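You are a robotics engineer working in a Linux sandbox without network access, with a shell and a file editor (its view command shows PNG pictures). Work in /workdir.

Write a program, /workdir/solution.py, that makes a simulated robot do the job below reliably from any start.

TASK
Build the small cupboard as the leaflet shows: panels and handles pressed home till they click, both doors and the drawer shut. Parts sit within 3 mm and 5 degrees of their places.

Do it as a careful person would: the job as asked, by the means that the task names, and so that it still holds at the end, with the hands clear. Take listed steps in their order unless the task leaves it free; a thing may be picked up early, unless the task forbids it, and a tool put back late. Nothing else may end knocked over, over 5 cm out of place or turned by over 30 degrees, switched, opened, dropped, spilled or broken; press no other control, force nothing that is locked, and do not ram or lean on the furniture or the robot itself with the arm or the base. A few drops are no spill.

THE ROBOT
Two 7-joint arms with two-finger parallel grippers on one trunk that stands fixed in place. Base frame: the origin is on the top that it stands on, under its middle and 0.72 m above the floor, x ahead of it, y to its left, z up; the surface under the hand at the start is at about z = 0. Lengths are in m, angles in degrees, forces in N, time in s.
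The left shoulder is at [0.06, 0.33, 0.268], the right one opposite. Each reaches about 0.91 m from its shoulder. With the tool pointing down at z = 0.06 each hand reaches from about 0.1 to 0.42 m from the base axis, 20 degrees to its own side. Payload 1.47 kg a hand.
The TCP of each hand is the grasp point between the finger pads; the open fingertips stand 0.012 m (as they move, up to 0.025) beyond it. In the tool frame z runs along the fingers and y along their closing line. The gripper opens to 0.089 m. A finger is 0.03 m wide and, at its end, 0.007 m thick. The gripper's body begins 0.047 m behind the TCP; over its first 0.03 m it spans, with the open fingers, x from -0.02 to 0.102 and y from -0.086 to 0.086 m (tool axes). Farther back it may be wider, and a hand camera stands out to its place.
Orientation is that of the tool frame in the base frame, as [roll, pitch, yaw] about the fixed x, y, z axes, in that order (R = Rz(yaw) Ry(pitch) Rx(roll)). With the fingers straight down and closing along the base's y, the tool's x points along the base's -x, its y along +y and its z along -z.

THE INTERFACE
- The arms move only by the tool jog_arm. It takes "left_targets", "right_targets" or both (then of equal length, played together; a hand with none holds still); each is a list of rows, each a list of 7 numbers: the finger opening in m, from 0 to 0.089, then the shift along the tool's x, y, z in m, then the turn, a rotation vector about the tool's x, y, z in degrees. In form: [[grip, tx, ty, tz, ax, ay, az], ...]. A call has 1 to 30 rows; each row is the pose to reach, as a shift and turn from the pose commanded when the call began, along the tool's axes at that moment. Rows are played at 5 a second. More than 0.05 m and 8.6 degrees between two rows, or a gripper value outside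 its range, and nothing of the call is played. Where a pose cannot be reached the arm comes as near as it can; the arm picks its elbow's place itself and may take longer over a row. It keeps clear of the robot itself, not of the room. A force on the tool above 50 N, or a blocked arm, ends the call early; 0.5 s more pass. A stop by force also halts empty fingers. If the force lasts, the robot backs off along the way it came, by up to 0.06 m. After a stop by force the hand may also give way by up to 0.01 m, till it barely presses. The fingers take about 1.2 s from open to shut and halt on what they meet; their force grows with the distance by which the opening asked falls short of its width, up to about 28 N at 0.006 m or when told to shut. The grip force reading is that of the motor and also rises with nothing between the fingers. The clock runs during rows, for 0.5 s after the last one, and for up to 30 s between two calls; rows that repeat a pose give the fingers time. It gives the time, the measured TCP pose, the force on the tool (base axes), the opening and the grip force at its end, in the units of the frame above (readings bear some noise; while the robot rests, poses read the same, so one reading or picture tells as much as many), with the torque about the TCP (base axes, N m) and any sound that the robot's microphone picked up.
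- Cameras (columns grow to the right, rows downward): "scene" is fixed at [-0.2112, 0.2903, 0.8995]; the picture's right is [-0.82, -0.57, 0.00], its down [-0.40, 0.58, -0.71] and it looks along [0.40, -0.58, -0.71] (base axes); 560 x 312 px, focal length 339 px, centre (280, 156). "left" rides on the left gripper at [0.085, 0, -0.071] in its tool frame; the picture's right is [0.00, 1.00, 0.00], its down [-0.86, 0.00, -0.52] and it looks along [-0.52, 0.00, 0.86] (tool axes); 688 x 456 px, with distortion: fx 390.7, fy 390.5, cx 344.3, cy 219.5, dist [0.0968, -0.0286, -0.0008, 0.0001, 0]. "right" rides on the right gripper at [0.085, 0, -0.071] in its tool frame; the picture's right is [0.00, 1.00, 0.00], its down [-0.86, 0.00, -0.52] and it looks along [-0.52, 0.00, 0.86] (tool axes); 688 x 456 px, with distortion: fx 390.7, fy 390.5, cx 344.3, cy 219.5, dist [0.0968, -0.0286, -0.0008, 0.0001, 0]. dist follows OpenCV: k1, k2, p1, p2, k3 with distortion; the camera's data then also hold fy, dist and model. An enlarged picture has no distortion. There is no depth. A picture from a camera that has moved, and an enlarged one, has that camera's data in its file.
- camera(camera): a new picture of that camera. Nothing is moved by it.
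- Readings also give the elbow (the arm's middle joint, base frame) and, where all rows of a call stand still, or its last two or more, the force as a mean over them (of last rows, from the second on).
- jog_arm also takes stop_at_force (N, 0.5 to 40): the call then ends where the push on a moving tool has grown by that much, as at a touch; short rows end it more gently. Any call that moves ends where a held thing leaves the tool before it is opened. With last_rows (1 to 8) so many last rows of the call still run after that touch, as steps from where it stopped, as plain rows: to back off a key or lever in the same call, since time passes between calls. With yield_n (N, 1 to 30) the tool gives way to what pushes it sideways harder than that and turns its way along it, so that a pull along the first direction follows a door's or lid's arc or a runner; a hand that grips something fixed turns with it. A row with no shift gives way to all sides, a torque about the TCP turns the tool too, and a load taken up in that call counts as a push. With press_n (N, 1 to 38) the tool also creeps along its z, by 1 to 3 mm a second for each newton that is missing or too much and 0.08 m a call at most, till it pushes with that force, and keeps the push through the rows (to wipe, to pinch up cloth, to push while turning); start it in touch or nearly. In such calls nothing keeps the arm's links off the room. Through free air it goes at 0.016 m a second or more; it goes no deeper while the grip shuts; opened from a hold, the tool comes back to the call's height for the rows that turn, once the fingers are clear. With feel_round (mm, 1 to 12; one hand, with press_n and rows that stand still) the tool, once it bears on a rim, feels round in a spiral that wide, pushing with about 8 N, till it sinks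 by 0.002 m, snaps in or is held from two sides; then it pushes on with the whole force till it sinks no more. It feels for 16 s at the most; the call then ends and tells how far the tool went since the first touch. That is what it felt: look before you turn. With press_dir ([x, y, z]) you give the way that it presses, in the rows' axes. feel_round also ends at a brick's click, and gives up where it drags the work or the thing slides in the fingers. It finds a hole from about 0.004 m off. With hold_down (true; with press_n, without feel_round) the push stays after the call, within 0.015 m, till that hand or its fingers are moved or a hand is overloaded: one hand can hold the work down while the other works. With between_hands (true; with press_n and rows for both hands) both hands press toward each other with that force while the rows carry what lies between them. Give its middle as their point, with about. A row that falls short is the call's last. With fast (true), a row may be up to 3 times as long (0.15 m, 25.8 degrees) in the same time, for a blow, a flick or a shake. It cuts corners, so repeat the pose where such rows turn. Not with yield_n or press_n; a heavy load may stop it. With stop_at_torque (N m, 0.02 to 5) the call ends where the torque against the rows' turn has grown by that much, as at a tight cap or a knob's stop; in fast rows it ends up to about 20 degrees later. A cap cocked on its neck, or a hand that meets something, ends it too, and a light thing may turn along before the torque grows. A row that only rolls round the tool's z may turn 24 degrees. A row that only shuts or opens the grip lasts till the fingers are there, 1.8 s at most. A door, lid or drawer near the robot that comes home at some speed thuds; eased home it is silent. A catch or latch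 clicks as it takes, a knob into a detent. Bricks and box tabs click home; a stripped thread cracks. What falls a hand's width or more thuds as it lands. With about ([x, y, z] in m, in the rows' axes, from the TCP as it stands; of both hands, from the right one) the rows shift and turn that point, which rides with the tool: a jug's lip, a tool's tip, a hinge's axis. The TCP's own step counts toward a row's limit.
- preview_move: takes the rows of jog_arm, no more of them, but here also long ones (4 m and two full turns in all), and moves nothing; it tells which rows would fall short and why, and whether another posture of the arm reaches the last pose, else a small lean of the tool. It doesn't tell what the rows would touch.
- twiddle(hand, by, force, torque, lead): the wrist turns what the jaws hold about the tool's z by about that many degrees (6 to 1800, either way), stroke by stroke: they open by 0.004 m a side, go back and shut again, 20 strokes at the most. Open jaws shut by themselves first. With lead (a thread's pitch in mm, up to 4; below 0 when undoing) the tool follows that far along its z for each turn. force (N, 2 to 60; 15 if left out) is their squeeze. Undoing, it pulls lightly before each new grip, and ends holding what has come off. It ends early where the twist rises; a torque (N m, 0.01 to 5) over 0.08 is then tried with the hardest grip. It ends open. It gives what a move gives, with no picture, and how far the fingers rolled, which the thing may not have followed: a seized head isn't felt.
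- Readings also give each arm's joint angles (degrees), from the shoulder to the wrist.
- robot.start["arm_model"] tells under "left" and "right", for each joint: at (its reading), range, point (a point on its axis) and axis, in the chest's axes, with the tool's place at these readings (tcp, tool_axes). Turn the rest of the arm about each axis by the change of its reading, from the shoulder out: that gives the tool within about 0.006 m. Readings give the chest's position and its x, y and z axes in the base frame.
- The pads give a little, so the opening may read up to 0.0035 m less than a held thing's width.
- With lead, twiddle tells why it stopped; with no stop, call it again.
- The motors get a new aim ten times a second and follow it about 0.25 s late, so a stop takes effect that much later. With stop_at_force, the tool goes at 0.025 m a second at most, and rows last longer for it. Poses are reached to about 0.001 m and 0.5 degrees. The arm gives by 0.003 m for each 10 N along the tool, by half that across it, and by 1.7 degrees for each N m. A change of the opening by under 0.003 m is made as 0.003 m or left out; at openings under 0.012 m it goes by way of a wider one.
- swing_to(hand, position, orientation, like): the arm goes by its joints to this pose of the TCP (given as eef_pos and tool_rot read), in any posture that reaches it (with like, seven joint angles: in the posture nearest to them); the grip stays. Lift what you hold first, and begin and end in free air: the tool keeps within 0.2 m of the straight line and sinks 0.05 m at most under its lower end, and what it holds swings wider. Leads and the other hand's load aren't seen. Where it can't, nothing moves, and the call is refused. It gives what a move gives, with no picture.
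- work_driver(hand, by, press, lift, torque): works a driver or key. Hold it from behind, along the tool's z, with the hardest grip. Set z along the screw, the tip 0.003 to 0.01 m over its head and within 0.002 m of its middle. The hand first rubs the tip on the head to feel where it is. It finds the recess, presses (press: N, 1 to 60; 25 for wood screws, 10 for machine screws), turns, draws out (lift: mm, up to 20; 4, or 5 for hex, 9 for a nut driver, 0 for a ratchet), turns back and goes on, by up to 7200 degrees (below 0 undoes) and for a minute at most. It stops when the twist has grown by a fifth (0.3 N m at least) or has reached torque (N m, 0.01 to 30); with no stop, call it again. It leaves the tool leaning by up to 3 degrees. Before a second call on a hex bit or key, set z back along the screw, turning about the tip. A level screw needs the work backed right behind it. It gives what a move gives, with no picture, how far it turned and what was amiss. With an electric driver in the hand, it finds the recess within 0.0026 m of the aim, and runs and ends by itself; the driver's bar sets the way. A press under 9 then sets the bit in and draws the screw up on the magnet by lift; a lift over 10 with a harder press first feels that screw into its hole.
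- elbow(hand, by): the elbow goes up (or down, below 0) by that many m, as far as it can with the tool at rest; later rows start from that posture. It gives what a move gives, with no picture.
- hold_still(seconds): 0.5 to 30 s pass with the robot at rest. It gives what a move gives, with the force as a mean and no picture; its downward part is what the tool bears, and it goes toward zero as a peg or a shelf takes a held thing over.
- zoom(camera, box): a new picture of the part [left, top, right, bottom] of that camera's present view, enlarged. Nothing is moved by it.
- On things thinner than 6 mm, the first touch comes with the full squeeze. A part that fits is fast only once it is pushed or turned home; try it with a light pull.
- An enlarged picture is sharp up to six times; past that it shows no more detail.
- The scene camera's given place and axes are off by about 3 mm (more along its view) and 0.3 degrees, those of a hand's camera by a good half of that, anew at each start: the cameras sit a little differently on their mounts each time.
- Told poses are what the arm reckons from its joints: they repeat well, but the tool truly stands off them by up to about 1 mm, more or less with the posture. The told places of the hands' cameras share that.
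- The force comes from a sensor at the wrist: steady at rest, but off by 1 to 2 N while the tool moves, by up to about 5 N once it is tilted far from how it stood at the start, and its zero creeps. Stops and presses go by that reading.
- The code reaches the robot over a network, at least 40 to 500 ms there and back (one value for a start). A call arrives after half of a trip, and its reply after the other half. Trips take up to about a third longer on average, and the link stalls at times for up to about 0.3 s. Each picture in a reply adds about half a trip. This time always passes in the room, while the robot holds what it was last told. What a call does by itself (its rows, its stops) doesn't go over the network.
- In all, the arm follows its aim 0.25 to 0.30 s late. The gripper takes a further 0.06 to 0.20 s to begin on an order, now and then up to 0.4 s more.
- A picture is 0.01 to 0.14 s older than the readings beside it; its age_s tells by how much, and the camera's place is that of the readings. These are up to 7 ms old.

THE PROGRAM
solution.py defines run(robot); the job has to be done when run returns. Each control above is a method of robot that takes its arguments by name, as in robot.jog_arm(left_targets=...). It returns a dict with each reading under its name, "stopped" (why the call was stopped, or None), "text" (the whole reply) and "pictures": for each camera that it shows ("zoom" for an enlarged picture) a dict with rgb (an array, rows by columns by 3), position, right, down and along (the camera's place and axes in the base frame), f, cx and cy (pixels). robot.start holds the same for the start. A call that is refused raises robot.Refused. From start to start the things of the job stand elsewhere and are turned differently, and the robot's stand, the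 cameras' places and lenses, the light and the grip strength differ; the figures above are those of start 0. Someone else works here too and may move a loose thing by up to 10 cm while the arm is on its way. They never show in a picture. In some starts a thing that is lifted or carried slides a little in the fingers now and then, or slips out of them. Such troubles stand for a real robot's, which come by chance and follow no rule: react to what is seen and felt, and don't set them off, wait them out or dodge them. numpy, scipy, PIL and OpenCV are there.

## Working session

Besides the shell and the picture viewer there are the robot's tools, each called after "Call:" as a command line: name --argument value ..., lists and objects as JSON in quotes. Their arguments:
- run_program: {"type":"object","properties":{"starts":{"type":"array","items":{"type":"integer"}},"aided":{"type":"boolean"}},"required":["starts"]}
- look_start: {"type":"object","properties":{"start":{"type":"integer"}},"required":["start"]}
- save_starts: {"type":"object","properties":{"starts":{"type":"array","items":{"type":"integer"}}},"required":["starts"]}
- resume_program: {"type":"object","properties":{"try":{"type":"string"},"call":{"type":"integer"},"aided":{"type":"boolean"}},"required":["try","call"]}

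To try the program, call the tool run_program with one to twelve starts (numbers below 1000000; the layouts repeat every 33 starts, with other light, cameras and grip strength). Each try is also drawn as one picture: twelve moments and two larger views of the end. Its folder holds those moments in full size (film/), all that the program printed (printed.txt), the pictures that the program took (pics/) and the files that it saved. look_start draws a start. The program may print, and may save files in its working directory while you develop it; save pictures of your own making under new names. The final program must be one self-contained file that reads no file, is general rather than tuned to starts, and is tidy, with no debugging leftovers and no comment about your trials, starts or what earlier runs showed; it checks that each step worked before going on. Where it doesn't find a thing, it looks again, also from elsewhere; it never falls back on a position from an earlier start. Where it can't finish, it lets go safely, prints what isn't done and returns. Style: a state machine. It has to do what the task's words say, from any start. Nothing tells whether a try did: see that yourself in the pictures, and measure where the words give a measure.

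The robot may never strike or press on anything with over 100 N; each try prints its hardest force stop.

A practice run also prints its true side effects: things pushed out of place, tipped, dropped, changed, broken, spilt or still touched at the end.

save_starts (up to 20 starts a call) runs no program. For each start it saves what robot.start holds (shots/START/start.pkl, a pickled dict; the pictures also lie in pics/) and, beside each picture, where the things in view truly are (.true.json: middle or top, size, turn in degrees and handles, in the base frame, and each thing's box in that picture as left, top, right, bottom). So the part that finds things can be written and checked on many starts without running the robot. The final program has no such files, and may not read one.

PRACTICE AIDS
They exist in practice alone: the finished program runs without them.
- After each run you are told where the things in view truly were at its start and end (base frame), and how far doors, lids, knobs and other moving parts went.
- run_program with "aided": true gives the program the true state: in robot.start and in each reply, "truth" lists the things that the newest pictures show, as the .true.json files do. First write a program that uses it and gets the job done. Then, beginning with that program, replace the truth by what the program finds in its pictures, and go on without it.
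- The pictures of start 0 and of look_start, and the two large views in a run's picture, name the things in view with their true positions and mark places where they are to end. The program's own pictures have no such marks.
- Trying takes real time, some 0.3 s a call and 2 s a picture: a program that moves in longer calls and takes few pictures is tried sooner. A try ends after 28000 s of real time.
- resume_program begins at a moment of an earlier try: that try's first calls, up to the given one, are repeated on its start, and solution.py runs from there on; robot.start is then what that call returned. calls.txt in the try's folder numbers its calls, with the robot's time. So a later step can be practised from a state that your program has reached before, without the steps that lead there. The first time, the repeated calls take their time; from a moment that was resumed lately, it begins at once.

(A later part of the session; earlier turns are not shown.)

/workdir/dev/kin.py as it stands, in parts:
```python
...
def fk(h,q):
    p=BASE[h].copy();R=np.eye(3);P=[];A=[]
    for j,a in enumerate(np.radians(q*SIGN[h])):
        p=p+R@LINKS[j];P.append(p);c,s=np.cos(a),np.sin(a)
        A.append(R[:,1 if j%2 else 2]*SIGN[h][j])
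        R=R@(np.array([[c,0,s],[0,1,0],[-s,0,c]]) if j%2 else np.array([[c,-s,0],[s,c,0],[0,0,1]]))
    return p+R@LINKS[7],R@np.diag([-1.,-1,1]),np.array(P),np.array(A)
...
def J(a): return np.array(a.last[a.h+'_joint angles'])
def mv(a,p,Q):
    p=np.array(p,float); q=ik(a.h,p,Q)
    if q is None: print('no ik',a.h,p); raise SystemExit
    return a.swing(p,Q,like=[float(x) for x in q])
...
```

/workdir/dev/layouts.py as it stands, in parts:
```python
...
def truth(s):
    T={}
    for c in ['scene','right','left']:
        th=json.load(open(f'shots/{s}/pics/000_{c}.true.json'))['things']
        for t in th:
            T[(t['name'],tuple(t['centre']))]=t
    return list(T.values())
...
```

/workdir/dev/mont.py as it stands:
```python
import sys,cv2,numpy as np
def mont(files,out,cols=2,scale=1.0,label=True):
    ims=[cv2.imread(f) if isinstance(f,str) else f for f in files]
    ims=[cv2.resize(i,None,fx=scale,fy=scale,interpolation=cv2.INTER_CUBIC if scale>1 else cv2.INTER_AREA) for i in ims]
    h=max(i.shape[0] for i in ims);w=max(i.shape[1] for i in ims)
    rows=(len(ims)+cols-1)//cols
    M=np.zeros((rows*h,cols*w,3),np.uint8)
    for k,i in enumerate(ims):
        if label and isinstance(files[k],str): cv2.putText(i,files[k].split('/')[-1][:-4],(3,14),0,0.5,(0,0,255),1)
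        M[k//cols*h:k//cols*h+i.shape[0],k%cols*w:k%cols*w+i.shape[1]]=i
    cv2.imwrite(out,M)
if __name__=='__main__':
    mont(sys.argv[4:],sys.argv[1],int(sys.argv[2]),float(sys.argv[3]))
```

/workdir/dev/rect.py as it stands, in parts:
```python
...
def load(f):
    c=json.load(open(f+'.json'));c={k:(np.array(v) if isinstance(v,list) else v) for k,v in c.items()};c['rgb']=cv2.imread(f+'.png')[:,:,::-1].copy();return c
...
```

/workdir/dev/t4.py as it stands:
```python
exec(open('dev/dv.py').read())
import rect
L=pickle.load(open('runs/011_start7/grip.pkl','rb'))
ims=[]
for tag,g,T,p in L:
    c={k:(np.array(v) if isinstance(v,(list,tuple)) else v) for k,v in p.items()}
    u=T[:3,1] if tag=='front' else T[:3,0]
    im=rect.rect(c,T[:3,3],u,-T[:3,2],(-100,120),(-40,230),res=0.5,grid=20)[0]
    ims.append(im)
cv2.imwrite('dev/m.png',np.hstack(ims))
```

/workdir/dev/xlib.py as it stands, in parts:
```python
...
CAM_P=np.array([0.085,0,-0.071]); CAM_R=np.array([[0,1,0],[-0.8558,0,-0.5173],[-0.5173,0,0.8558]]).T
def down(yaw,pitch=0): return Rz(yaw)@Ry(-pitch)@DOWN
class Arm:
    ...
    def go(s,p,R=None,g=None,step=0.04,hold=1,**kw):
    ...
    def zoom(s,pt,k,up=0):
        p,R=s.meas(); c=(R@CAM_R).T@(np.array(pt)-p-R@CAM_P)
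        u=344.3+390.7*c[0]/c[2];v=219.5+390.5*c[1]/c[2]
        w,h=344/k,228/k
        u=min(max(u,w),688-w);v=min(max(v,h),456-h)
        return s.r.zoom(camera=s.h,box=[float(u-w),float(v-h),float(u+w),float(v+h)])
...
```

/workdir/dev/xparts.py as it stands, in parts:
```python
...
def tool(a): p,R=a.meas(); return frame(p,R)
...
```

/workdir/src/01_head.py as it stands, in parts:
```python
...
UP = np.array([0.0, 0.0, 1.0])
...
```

View /workdir/dev/m.png

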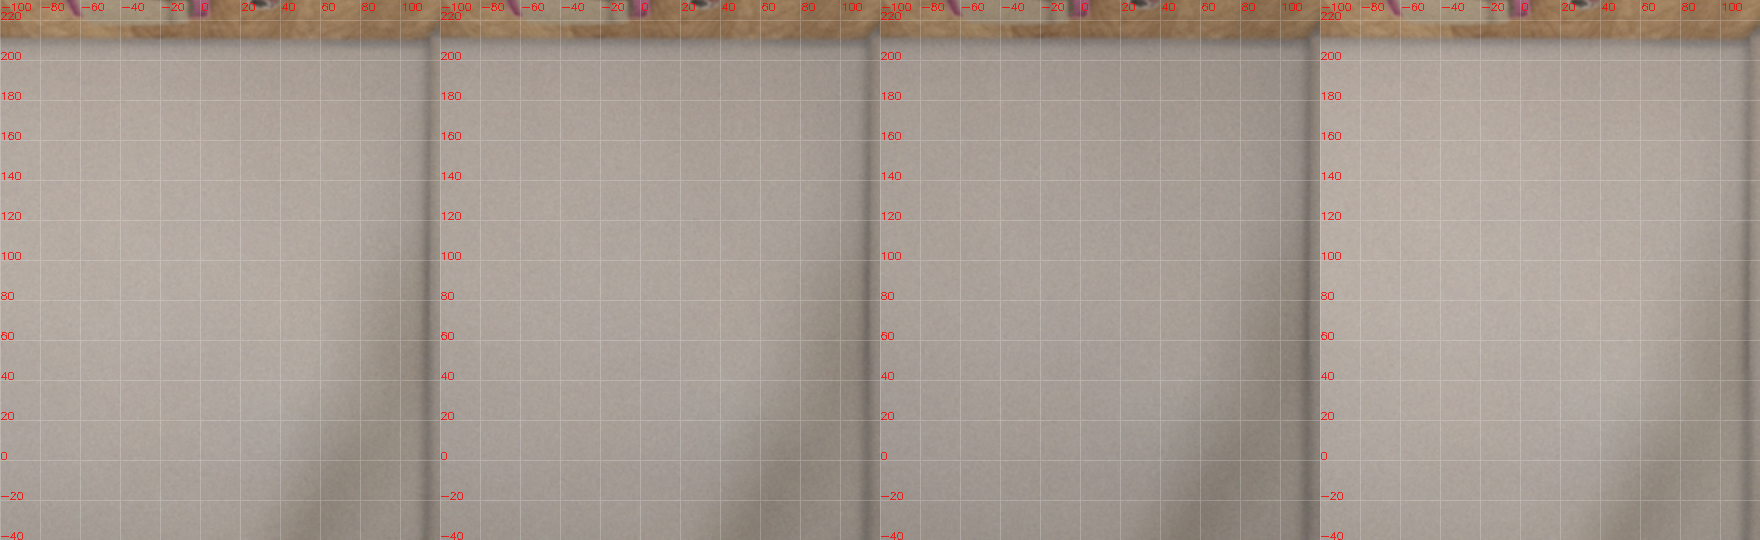

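Call:
run_program --starts '[7]' --aided true

```text
start 7: the program ran to its end; ended at 145 s after 71 calls; force stops 0; side effects: none; picture: runs/012_start7/film.png
truly, at the start (base frame, m): small cupboard plinth middle [0.279, 0.104, 0.014], turned 173.0 degrees; left small pink door middle [0.371, 0.396, 0.065], turned -97.0 degrees; right small pink door middle [0.357, 0.273, 0.065], turned -97.0 degrees; small drawer middle [0.586, -0.331, 0.027], turned 84.0 degrees; tall back panel middle [0.473, 0.322, 0.066], turned -97.0 degrees; tall side panel middle [0.426, 0.39, 0.066], turned 173.0 degrees; tall side panel middle [0.411, 0.266, 0.066], turned 173.0 degrees; door handle middle [0.467, -0.264, 0.009], turned -69.0 degrees; door handle middle [0.371, -0.429, 0.009], turned -155.0 degrees; small cupboard shelf middle [0.174, -0.118, 0.015], turned 175.0 degrees; low back panel middle [0.309, 0.341, 0.044], turned -97.0 degrees; low side panel middle [0.262, 0.409, 0.044], turned 173.0 degrees; low side panel middle [0.247, 0.286, 0.044], turned 173.0 degrees; small cupboard top middle [0.392, -0.09, 0.016], turned -15.0 degrees; carrying handle middle [0.197, -0.338, 0.008], turned 115.0 degrees; packing insert middle [0.364, 0.334, 0.014], turned -97.0 degrees
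truly, at the end (base frame, m): small cupboard plinth middle [0.279, 0.105, 0.014], turned 173.0 degrees; left small pink door middle [0.371, 0.396, 0.065], turned -97.0 degrees; right small pink door middle [0.357, 0.273, 0.065], turned -97.0 degrees; small drawer middle [0.586, -0.331, 0.027], turned 84.0 degrees; tall back panel middle [0.473, 0.322, 0.066], turned -97.0 degrees; tall side panel middle [0.426, 0.39, 0.066], turned 173.0 degrees; tall side panel middle [0.411, 0.266, 0.066], turned 173.0 degrees; door handle middle [0.467, -0.264, 0.009], turned -69.0 degrees; door handle middle [0.371, -0.429, 0.009], turned -155.0 degrees; small cupboard shelf middle [0.174, -0.118, 0.015], turned 175.0 degrees; low back panel middle [0.309, 0.341, 0.044], turned -97.0 degrees; low side panel middle [0.262, 0.409, 0.044], turned 173.0 degrees; low side panel middle [0.247, 0.286, 0.044], turned 173.0 degrees; small cupboard top middle [0.392, -0.09, 0.016], turned -15.0 degrees; carrying handle middle [0.197, -0.338, 0.008], turned 115.0 degrees; packing insert middle [0.364, 0.334, 0.014], turned -97.0 degrees
defl u v z [3.1 0.  7.9] F [-2.6 -0.2 17.2] [0.05, 0.31, 0.0]
off right [ 0.00293329 -0.0021299   0.0079    ]
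   defl u v z [ 3.1 -1.9  7.9] F [-2.6 -4.  17.2] [-0.03, 0.3, 0.07]
   defl u v z [-0.3  0.7  0. ] F [ 0.3 -0.3 -0.1] [0.03, 0.03, 0.0]
  raw {'stop_at_force': 2} 85.0 [0.2792, 0.1042, 0.046] [180.0, 0.2, 0.0] F [0.2, -0.5, 1.0] T [0.03, 0.02, 0.0] w 0.0 stopped in row 5 (right hand): the force on the to 
   defl u v z [-0.1  0.   0. ] F [-0.  -0.2  0. ] [0.03, 0.04, -0.01]
off right [1.e-04 5.e-04 4.e-03]
   defl u v z [0.5 0.1 4. ] F [-3.2  0.3  8. ] [0.0, 0.01, -0.04]
off right [1.0e-04 6.0e-04 7.9e-03]
   defl u v z [0.6 0.2 7.9] F [-7.6  0.4 16.5] [-0.1, 0.06, -0.06]
off right [0.00145151 0.00317833 0.008     ]
   defl u v z [3.5 0.1 8. ] F [-1.6 -1.  13.5] [0.0, 0.04, -0.01]
off right [0.00313706 0.00227732 0.008     ]
   defl u v z [ 3.4 -1.8  8. ] F [-0.5 -2.5 12.9] [0.02, 0.1, 0.07]
   defl u v z [-0.4  0.5  0.1] F [-0.   0.  -0.3] [0.01, -0.01, -0.01]
  raw {'stop_at_force': 2} 106.5 [0.5002, 0.0903, 0.0238] [179.9, 0.0, -89.9] F [0.0, 0.0, 0.4] T [0.01, -0.01, 0.0] w 0.0 stopped in row 9 (right hand): the force on the to 
   defl u v z [-0.4 -0.   0.2] F [-0.1 -0.   0.1] [0.02, 0.0, -0.01]
off right [ 0.     -0.0002  0.0042]
   defl u v z [-0.1 -0.1  4.2] F [-4.3 -0.   7.4] [-0.08, 0.07, -0.01]
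off right [0.0005 0.0003 0.0083]
   defl u v z [ 0.6 -0.1  8.3] F [-6.5 -0.1 13.4] [-0.16, 0.14, -0.02]
off right [0.00247007 0.00227143 0.0083    ]
   defl u v z [ 3.4 -0.1  8.3] F [ 1.2 -0.2  9.9] [-0.12, 0.02, -0.01]
off right [0.00385102 0.00082472 0.0083    ]
   defl u v z [ 3.4 -2.1  8.3] F [ 1.3 -1.7  9.6] [-0.16, 0.02, 0.01]
   defl u v z [-0.4  0.1  0.5] F [-0.1 -0.2 -0. ] [0.03, 0.03, -0.01]
  raw {'stop_at_force': 2} 129.3 [0.4401, -0.3601, 0.0281] [-179.9, 40.0, 0.1] F [0.2, -0.2, 0.2] T [0.02, 0.16, -0.02] w 0.0 stopped in row 8 (right hand): the force on the to 
   defl u v z [-0.3 -0.2  0.1] F [ 0.3 -0.3 -1.4] [0.03, 0.17, -0.03]
off right [-2.e-04  1.e-04  4.e-03]
   defl u v z [-0.2  0.1  4. ] F [-3.3 -0.5 10.9] [0.06, 0.28, -0.06]
off right [0.e+00 1.e-04 8.e-03]
   defl u v z [-0.   0.1  8. ] F [-6.8 -0.5 22.2] [0.09, 0.41, -0.06]
off right [ 0.00269069 -0.00013611  0.008     ]
   defl u v z [2.7 0.1 8. ] F [-2.3 -0.6 19.8] [0.08, 0.27, -0.08]
off right [ 0.00253329 -0.0020299   0.008     ]
   defl u v z [ 2.7 -1.8  8. ] F [-2.  -3.5 19.6] [0.01, 0.25, -0.05]
   defl u v z [-0.3 -0.1 -0.4] F [ 0.1 -0.5 -0.9] [0.08, 0.1, -0.07]
```

```bash
cd /workdir; cat > dev/t5.py <<'E'
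exec(open('dev/dv.py').read()); exec(open('dev/xlib.py').read()); exec(open('dev/kin.py').read())
D=pickle.load(open('runs/012_start7/push.pkl','rb'))
A=[];b=[];Fs=[]
for k in range(0,len(D),6):
    F0=np.array(D[k][4]);T0=np.array(D[k][5])
    for p,R,T,q,F,Tq in D[k+1:k+5]:
        t,Rt,P,Ax=fk('right',q);Jm=np.vstack([np.cross(Ax,t-P).T,Ax.T])
        w=np.r_[np.array(F)-F0,np.array(Tq)-T0]; tau=Jm.T@w
        e=np.r_[T[:3,3]-p,Rot.from_matrix(T[:3,:3]@R.T).as_rotvec()]
        A.append(Jm*tau*np.array([1,1,1,.1,.1,.1])[:,None]);b.append(e*[1,1,1,.1,.1,.1]);Fs.append(w[:3])
from scipy.optimize import nnls
c,r=nnls(np.vstack(A),np.concatenate(b));print('kp',1/np.maximum(c,1e-9))
for a,e,F in zip(A,b,Fs): print(F,e*1000,(a@c-e)*1000)
E
python3 dev/t5.py
```

```text
kp [2.87e+02 3.97e+02 1.00e+09 1.59e+04 3.88e+02 2.44e+02 2.16e+01]
[-4.56 -1.54 13.61] [0.3 0.  3.9 0.  0.  0. ] [ 0.61  0.3  -2.75  0.12 -0.37  0.  ]
[-9.41 -3.19 26.64] [0.3 0.1 7.9 0.  0.  0. ] [ 1.36  0.46 -5.73  0.21 -0.68  0.06]
[-3.08 -2.36 22.57] [ 3.03  0.99  7.9   0.03 -0.17 -0.  ] [ 0.17 -0.21 -5.05  0.37 -1.08 -0.05]
[-0.36 -6.53 21.77] [ 3.69 -0.8   7.9  -0.28 -0.4  -0.  ] [ 0.09  0.79 -4.92  0.71 -0.96 -0.01]
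[-4.44 -1.73 13.38] [0.4 0.1 3.7 0.  0.  0. ] [ 0.56  0.18 -2.53  0.12 -0.39  0.09]
[-9.08 -3.6  26.45] [ 0.5   0.1   7.7  -0.03  0.17 -0.  ] [ 1.18  0.35 -5.53  0.23 -0.84  0.12]
[-3.81 -2.66 22.45] [ 3.13  0.99  7.7   0.09 -0.52 -0.  ] [ 0.01 -0.25 -4.89  0.29 -0.71  0.05]
[-1.12 -7.61 21.68] [ 3.69 -0.9   7.7   0.12 -0.69  0.  ] [ 0.12  0.68 -4.74  0.29 -0.67 -0.19]
[-4.4   0.55 10.52] [ 0.1   0.    3.9   0.    0.17 -0.  ] [ 1.22  0.02 -1.32 -0.03 -0.71  0.03]
[-8.94  0.97 20.75] [ 0.1   0.    7.9   0.    0.17 -0.  ] [ 2.47 -0.03 -2.85 -0.07 -1.22  0.04]
[-2.77  0.49 17.23] [ 3.09 -0.24  7.9  -0.   -0.17 -0.  ] [ 0.8   0.11 -2.35 -0.11 -1.39  0.04]
[-3.02 -3.32 17.19] [ 2.93 -2.13  7.9  -0.35 -0.17 -0.  ] [ 0.83  0.15 -2.34  0.22 -1.4  -0.06]
[-1.88 -2.55  7.95] [ 0.1   0.5   4.    0.17 -0.17 -0.  ] [ 0.31  1.11 -0.15  0.47 -0.16 -0.07]
[-3.94 -6.51 16.48] [ 0.1   0.6   7.9   0.17 -0.17 -0.  ] [ 0.84  2.03 -0.49  0.95 -0.42 -0.16]
[ 0.   -1.8  13.46] [ 1.45  3.18  8.    0.7  -0.35 -0.  ] [ 1.11  0.22 -0.18  0.91 -0.51 -0.12]
[ 1.88 -1.45 12.93] [ 3.14  2.28  8.    0.7  -0.7   0.  ] [ 0.56  0.83 -0.07  1.   -0.23  0.05]
[-3.04 -2.92  7.32] [ 0.  -0.2  4.2  0.   0.   0. ] [ 1.03  1.2   0.7   0.42 -0.42  0.  ]
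[-4.6  -4.47 13.3 ] [ 0.5   0.3   8.3   0.   -0.17 -0.  ] [ 1.77  1.84  1.18  0.9  -0.73 -0.05]
[1.09 0.75 9.81] [ 2.47  2.27  8.3   0.35 -0.87 -0.  ] [ 1.23  0.94  1.6   1.03 -0.56 -0.02]
[ 2.2  -0.19  9.54] [ 3.85  0.82  8.3   0.35 -1.05 -0.  ] [ 1.07  0.94  1.32  0.97 -0.37 -0.19]
[-3.59  0.17 12.23] [-0.2   0.1   4.   -0.    0.35  0.  ] [ 0.29 -0.21  0.46 -0.03 -0.38 -0.06]
[-7.06  0.44 23.59] [ 0.   0.1  8.  -0.   0.7  0. ] [ 0.06 -0.22  0.58  0.02 -0.7  -0.01]
[-2.62 -0.01 21.19] [ 2.69 -0.14  8.    0.   -0.35 -0.17] [-0.97 -0.16  0.23 -0.08 -0.35  0.09]
[-2.55 -2.98 21.01] [ 2.53 -2.03  8.   -0.4  -0.35 -0.19] [-0.85 -0.16  0.2   0.14 -0.38 -0.21]
```

```bash
cd /workdir; cat > dev/t5.py <<'E'
exec(open('dev/dv.py').read()); exec(open('dev/xlib.py').read()); exec(open('dev/kin.py').read())
from scipy.optimize import nnls
D=pickle.load(open('runs/012_start7/push.pkl','rb'))
A=[];b=[];Fs=[]
for k in range(0,len(D),6):
    F0=np.array(D[k][4]);T0=np.array(D[k][5])
    for p,R,T,q,F,Tq in D[k+1:k+5]:
        t,Rt,P,Ax=fk('right',q);Jm=np.cross(Ax,t+Rt[:,2]*0.0-P).T
        F=np.array(F)-F0; tau=Jm.T@F+Ax@(np.array(Tq)-T0)
        e=T[:3,3]-p; z=R[:,2]
        A.append(np.c_[Jm*tau,z*(z@F),F-z*(z@F),UP*F[2]]);b.append(e);Fs.append(F)
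for cols in ([0,1,2,3,4,5,6,7,8,9],[0,1,3,5,7,8],[0,1,3,5,7]):
  c,r=nnls(np.vstack(A)[:,cols],np.concatenate(b));print('c',c*1000,r*1000/np.sqrt(72))
for a,e,F in zip(A,b,Fs): print(F,e*1000,(a[:,cols]@c-e)*1000)
E
python3 dev/t5.py
```

```text
c [2.86e+00 1.07e+00 0.00e+00 9.53e-01 1.30e+00 2.27e+00 4.36e+15 2.54e-01 1.17e-01 0.00e+00] 0.26672403434790437
c [2.98 1.07 0.95 2.28 0.25 0.12] 0.26786150536116765
c [3.84 1.19 0.52 4.55 0.26] 0.32499276433529367
[-4.56 -1.54 13.61] [0.3 0.  3.9] [0.17 0.17 0.29]
[-9.41 -3.19 26.64] [0.3 0.1 7.9] [0.47 0.18 0.23]
[-3.08 -2.36 22.57] [3.03 0.99 7.9 ] [-0.23 -0.32 -0.01]
[-0.36 -6.53 21.77] [ 3.69 -0.8   7.9 ] [-0.2   0.62 -0.07]
[-4.44 -1.73 13.38] [0.4 0.1 3.7] [0.12 0.05 0.45]
[-9.08 -3.6  26.45] [0.5 0.1 7.7] [0.29 0.09 0.38]
[-3.81 -2.66 22.45] [3.13 0.99 7.7 ] [-0.45 -0.37  0.1 ]
[-1.12 -7.61 21.68] [ 3.69 -0.9   7.7 ] [-0.24  0.48  0.05]
[-4.4   0.55 10.52] [0.1 0.  3.9] [0.4  0.09 0.09]
[-8.94  0.97 20.75] [0.1 0.  7.9] [ 0.84  0.1  -0.06]
[-2.77  0.49 17.23] [ 3.09 -0.24  7.9 ] [-0.21  0.19 -0.22]
[-3.02 -3.32 17.19] [ 2.93 -2.13  7.9 ] [-0.19  0.06 -0.22]
[-1.88 -2.55  7.95] [0.1 0.5 4. ] [-0.04  0.51  0.07]
[-3.94 -6.51 16.48] [0.1 0.6 7.9] [0.12 0.69 0.09]
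[ 0.   -1.8  13.46] [1.45 3.18 8.  ] [ 0.72 -0.62 -0.02]
[ 1.88 -1.45 12.93] [3.14 2.28 8.  ] [0.29 0.05 0.01]
[-3.04 -2.92  7.32] [ 0.  -0.2  4.2] [0.33 0.52 0.07]
[-4.6  -4.47 13.3 ] [0.5 0.3 8.3] [ 0.54  0.62 -0.11]
[1.09 0.75 9.81] [2.47 2.27 8.3 ] [ 0.47  0.16 -0.08]
[ 2.2  -0.19  9.54] [3.85 0.82 8.3 ] [ 0.41  0.11 -0.3 ]
[-3.59  0.17 12.23] [-0.2  0.1  4. ] [ 0.16 -0.15  0.14]
[-7.06  0.44 23.59] [0.  0.1 8. ] [-0.22 -0.1  -0.01]
[-2.62 -0.01 21.19] [ 2.69 -0.14  8.  ] [-0.65 -0.05 -0.23]
[-2.55 -2.98 21.01] [ 2.53 -2.03  8.  ] [-0.52  0.24 -0.28]
```

```bash
cd /workdir
cat > dev/x9.py <<'E'
def run(robot):
    L,R=Arm(robot,'left'),Arm(robot,'right')
    log=[]
    mv(R,[0.3,-0.4,0.35],down(180)); mv(L,[0.35,0.3,0.35],down(180))
    for tag,yaw in (('front',270),('side',180)):
        mv(R,[0.35,-0.15,0.25],down(yaw))
        Rl=down(-90,58.85)
        p=np.array([0.35,0.5,0.37])-Rl@CAM_P
        mv(L,p,Rl); print(J(L))
        for g in ((0.089,0.035,0.01) if tag=='front' else (0.01,)):
            R.go(R.p,g=g,hold=6)
            log.append((tag,g,tool(R),robot.zoom(camera='left',box=[170,105,520,335])['pictures']['zoom']))
    log.append(('all',0,tool(R),robot.camera(camera='left')['pictures']['left']))
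    print(J(R))
    pickle.dump(log,open('grip.pkl','wb'))
E
cat dev/xlib.py dev/kin.py src/0[123]*.py dev/xparts.py dev/x9.py > solution.py
```

```text
(no output)
```

Call:
run_program --starts '[7]' --aided true

```text
start 7: the program ran to its end; ended at 25 s after 15 calls; force stops 0; side effects: none; picture: runs/013_start7/film.png
truly, at the start (base frame, m): small cupboard plinth middle [0.279, 0.104, 0.014], turned 173.0 degrees; left small pink door middle [0.371, 0.396, 0.065], turned -97.0 degrees; right small pink door middle [0.357, 0.273, 0.065], turned -97.0 degrees; small drawer middle [0.586, -0.331, 0.027], turned 84.0 degrees; tall back panel middle [0.473, 0.322, 0.066], turned -97.0 degrees; tall side panel middle [0.426, 0.39, 0.066], turned 173.0 degrees; tall side panel middle [0.411, 0.266, 0.066], turned 173.0 degrees; door handle middle [0.467, -0.264, 0.009], turned -69.0 degrees; door handle middle [0.371, -0.429, 0.009], turned -155.0 degrees; small cupboard shelf middle [0.174, -0.118, 0.015], turned 175.0 degrees; low back panel middle [0.309, 0.341, 0.044], turned -97.0 degrees; low side panel middle [0.262, 0.409, 0.044], turned 173.0 degrees; low side panel middle [0.247, 0.286, 0.044], turned 173.0 degrees; small cupboard top middle [0.392, -0.09, 0.016], turned -15.0 degrees; carrying handle middle [0.197, -0.338, 0.008], turned 115.0 degrees; packing insert middle [0.364, 0.334, 0.014], turned -97.0 degrees
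truly, at the end (base frame, m): small cupboard plinth middle [0.279, 0.104, 0.014], turned 173.0 degrees; left small pink door middle [0.371, 0.396, 0.065], turned -97.0 degrees; right small pink door middle [0.357, 0.273, 0.065], turned -97.0 degrees; small drawer middle [0.586, -0.331, 0.027], turned 84.0 degrees; tall back panel middle [0.473, 0.322, 0.066], turned -97.0 degrees; tall side panel middle [0.426, 0.39, 0.066], turned 173.0 degrees; tall side panel middle [0.411, 0.266, 0.066], turned 173.0 degrees; door handle middle [0.467, -0.264, 0.009], turned -69.0 degrees; door handle middle [0.371, -0.429, 0.009], turned -155.0 degrees; small cupboard shelf middle [0.174, -0.118, 0.015], turned 175.0 degrees; low back panel middle [0.309, 0.341, 0.044], turned -97.0 degrees; low side panel middle [0.262, 0.409, 0.044], turned 173.0 degrees; low side panel middle [0.247, 0.286, 0.044], turned 173.0 degrees; small cupboard top middle [0.392, -0.09, 0.016], turned -15.0 degrees; carrying handle middle [0.197, -0.338, 0.008], turned 115.0 degrees; packing insert middle [0.364, 0.334, 0.014], turned -97.0 degrees
[-45.1 -11.9  -2.  113.1  42.3 120.9  51.1]
[-45.  -11.9  -2.  113.1  42.2 120.9  51.1]
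[ 30.9 -25.9   0.8 138.1   0.5  67.9  31.6]
```

```bash
cd /workdir; sed -i 's/011_start7/013_start7/; s/for tag,g,T,p in L:/for tag,g,T,p in L[:4]:/; s/(-100,120),(-40,230)/(-105,115),(-40,300)/' dev/t4.py; python3 dev/t4.py
```

```text
(no output)
```

View /workdir/dev/m.png

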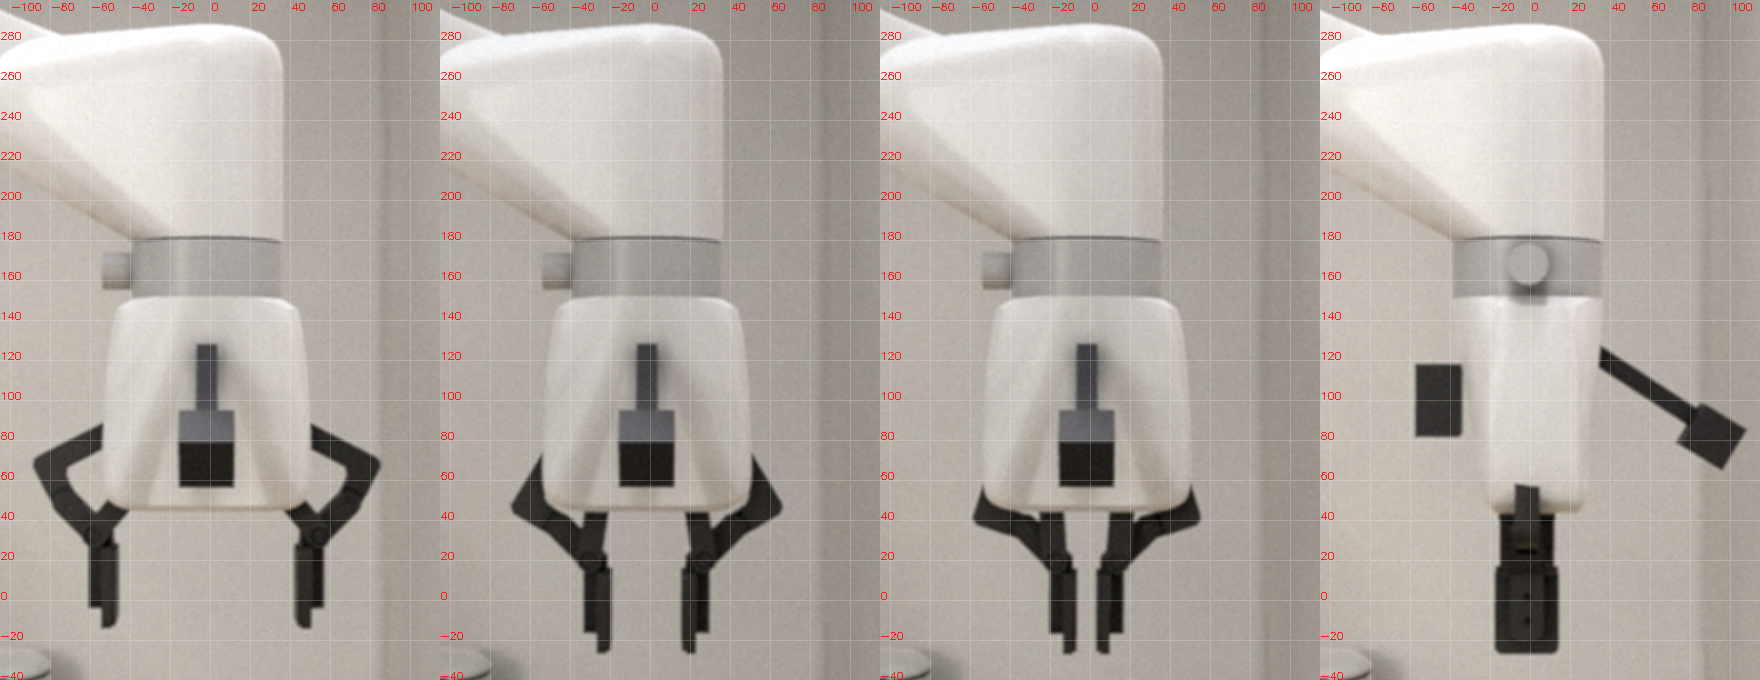

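```bash
cd /workdir
python3 - <<'E'
import sys; sys.path.insert(0,'dev')
from layouts import truth
for s in range(33):
    T=truth(s); by={}
    for t in T: by.setdefault(t['name'],[]).append(t)
    y0=by['tall back panel'][0]['yaw']
    print(s,y0,[[int((t['yaw']-y0+180)%360-180) for t in by.get(n,[])] for n in ('packing insert','tall side panel','low back panel','low side panel','left small pink door')],[(t['centre'][:2],t['yaw']) for t in by.get('small cupboard leaflet',[])])
E
```

```text
0 -95.0 [[0], [-90, -90], [0], [-90, -90], [0]] []
1 -96.0 [[0], [-90, -90], [0], [-90, -90], [0]] []
2 -63.0 [[], [-90, -90], [0], [-90, -90], [0]] [([0.664, 0.022], -90.0)]
3 -90.0 [[0], [-90, -90], [0], [-90, -90], [0]] []
4 -67.0 [[], [-90, -90], [0], [-90, -90], [0]] [([0.611, 0.155], -88.0)]
5 -90.0 [[], [-90, -90], [0], [-90, -90], [0]] [([0.669, 0.059], -89.0)]
6 -88.0 [[0], [-90, -90], [0], [-90, -90], [0]] []
7 -97.0 [[0], [-90, -90], [0], [-90, -90], [0]] []
8 -85.0 [[], [-90, -90], [0], [-90, -90], [0]] [([0.665, -0.091], -91.0)]
9 -72.0 [[0], [-90, -90], [0], [-90, -90], [0]] []
10 -111.0 [[0], [-90, -90], [0], [], [0]] [([0.662, -0.2], -90.0)]
11 -78.0 [[], [-90, -90], [0], [-90, -90], [0]] [([0.655, -0.204], -92.0)]
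12 -77.0 [[0], [-90, -90], [0], [-90, -90], [0]] [([0.665, -0.088], -89.0)]
13 -95.0 [[0], [-90, -90], [0], [-90, -90], [0]] []
14 -73.0 [[], [-90, -90], [0], [-90, -90], [0]] [([0.651, 0.02], -90.0)]
15 -110.0 [[0], [-90, -90], [0], [-90, -90], [0]] []
16 -64.0 [[0], [-90, -90], [0], [], [0]] [([0.668, -0.302], -91.0)]
17 -83.0 [[], [-90, -90], [0], [-90, -90], [0]] [([0.664, -0.211], -91.0)]
18 -121.0 [[], [-90, -90], [0], [-90, -90], [0]] [([0.654, -0.242], -95.0)]
19 -70.0 [[], [-90, -90], [0], [-90, -90], [0]] [([0.667, -0.152], -91.0)]
20 -88.0 [[0], [-90, -90], [0], [], [0]] []
21 -91.0 [[0], [-90, -90], [0], [-90, -90], [0]] [([0.614, -0.068], -90.0)]
22 -65.0 [[0], [-90, -90], [0], [-90, -90], [0]] [([0.664, 0.013], -91.0)]
23 -90.0 [[0], [-90, -90], [0], [-90, -90], [0]] []
24 -65.0 [[0], [-90, -90], [0], [-90, -90], [0]] []
25 -111.0 [[0], [-90, -90], [0], [-90, -90], [0]] []
26 -76.0 [[], [-90, -90], [0], [-90, -90], [0]] [([0.663, 0.069], -88.0)]
27 -85.0 [[0], [-90, -90], [0], [-90, -90], [0]] []
28 -95.0 [[], [-90, -90], [0], [-90, -90], [0]] [([0.651, 0.076], -95.0)]
29 -86.0 [[0], [-90, -90], [0], [-90, -90], [0]] []
30 -95.0 [[0], [-90, -90], [0], [-90, -90], [0]] [([0.666, 0.098], -89.0)]
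31 -92.0 [[0], [-90, -90], [0], [-90, -90], [0]] [([0.661, 0.08], -91.0)]
32 -92.0 [[], [-90, -90], [0], [-90, -90], [0]] [([0.613, 0.068], -88.0)]
```

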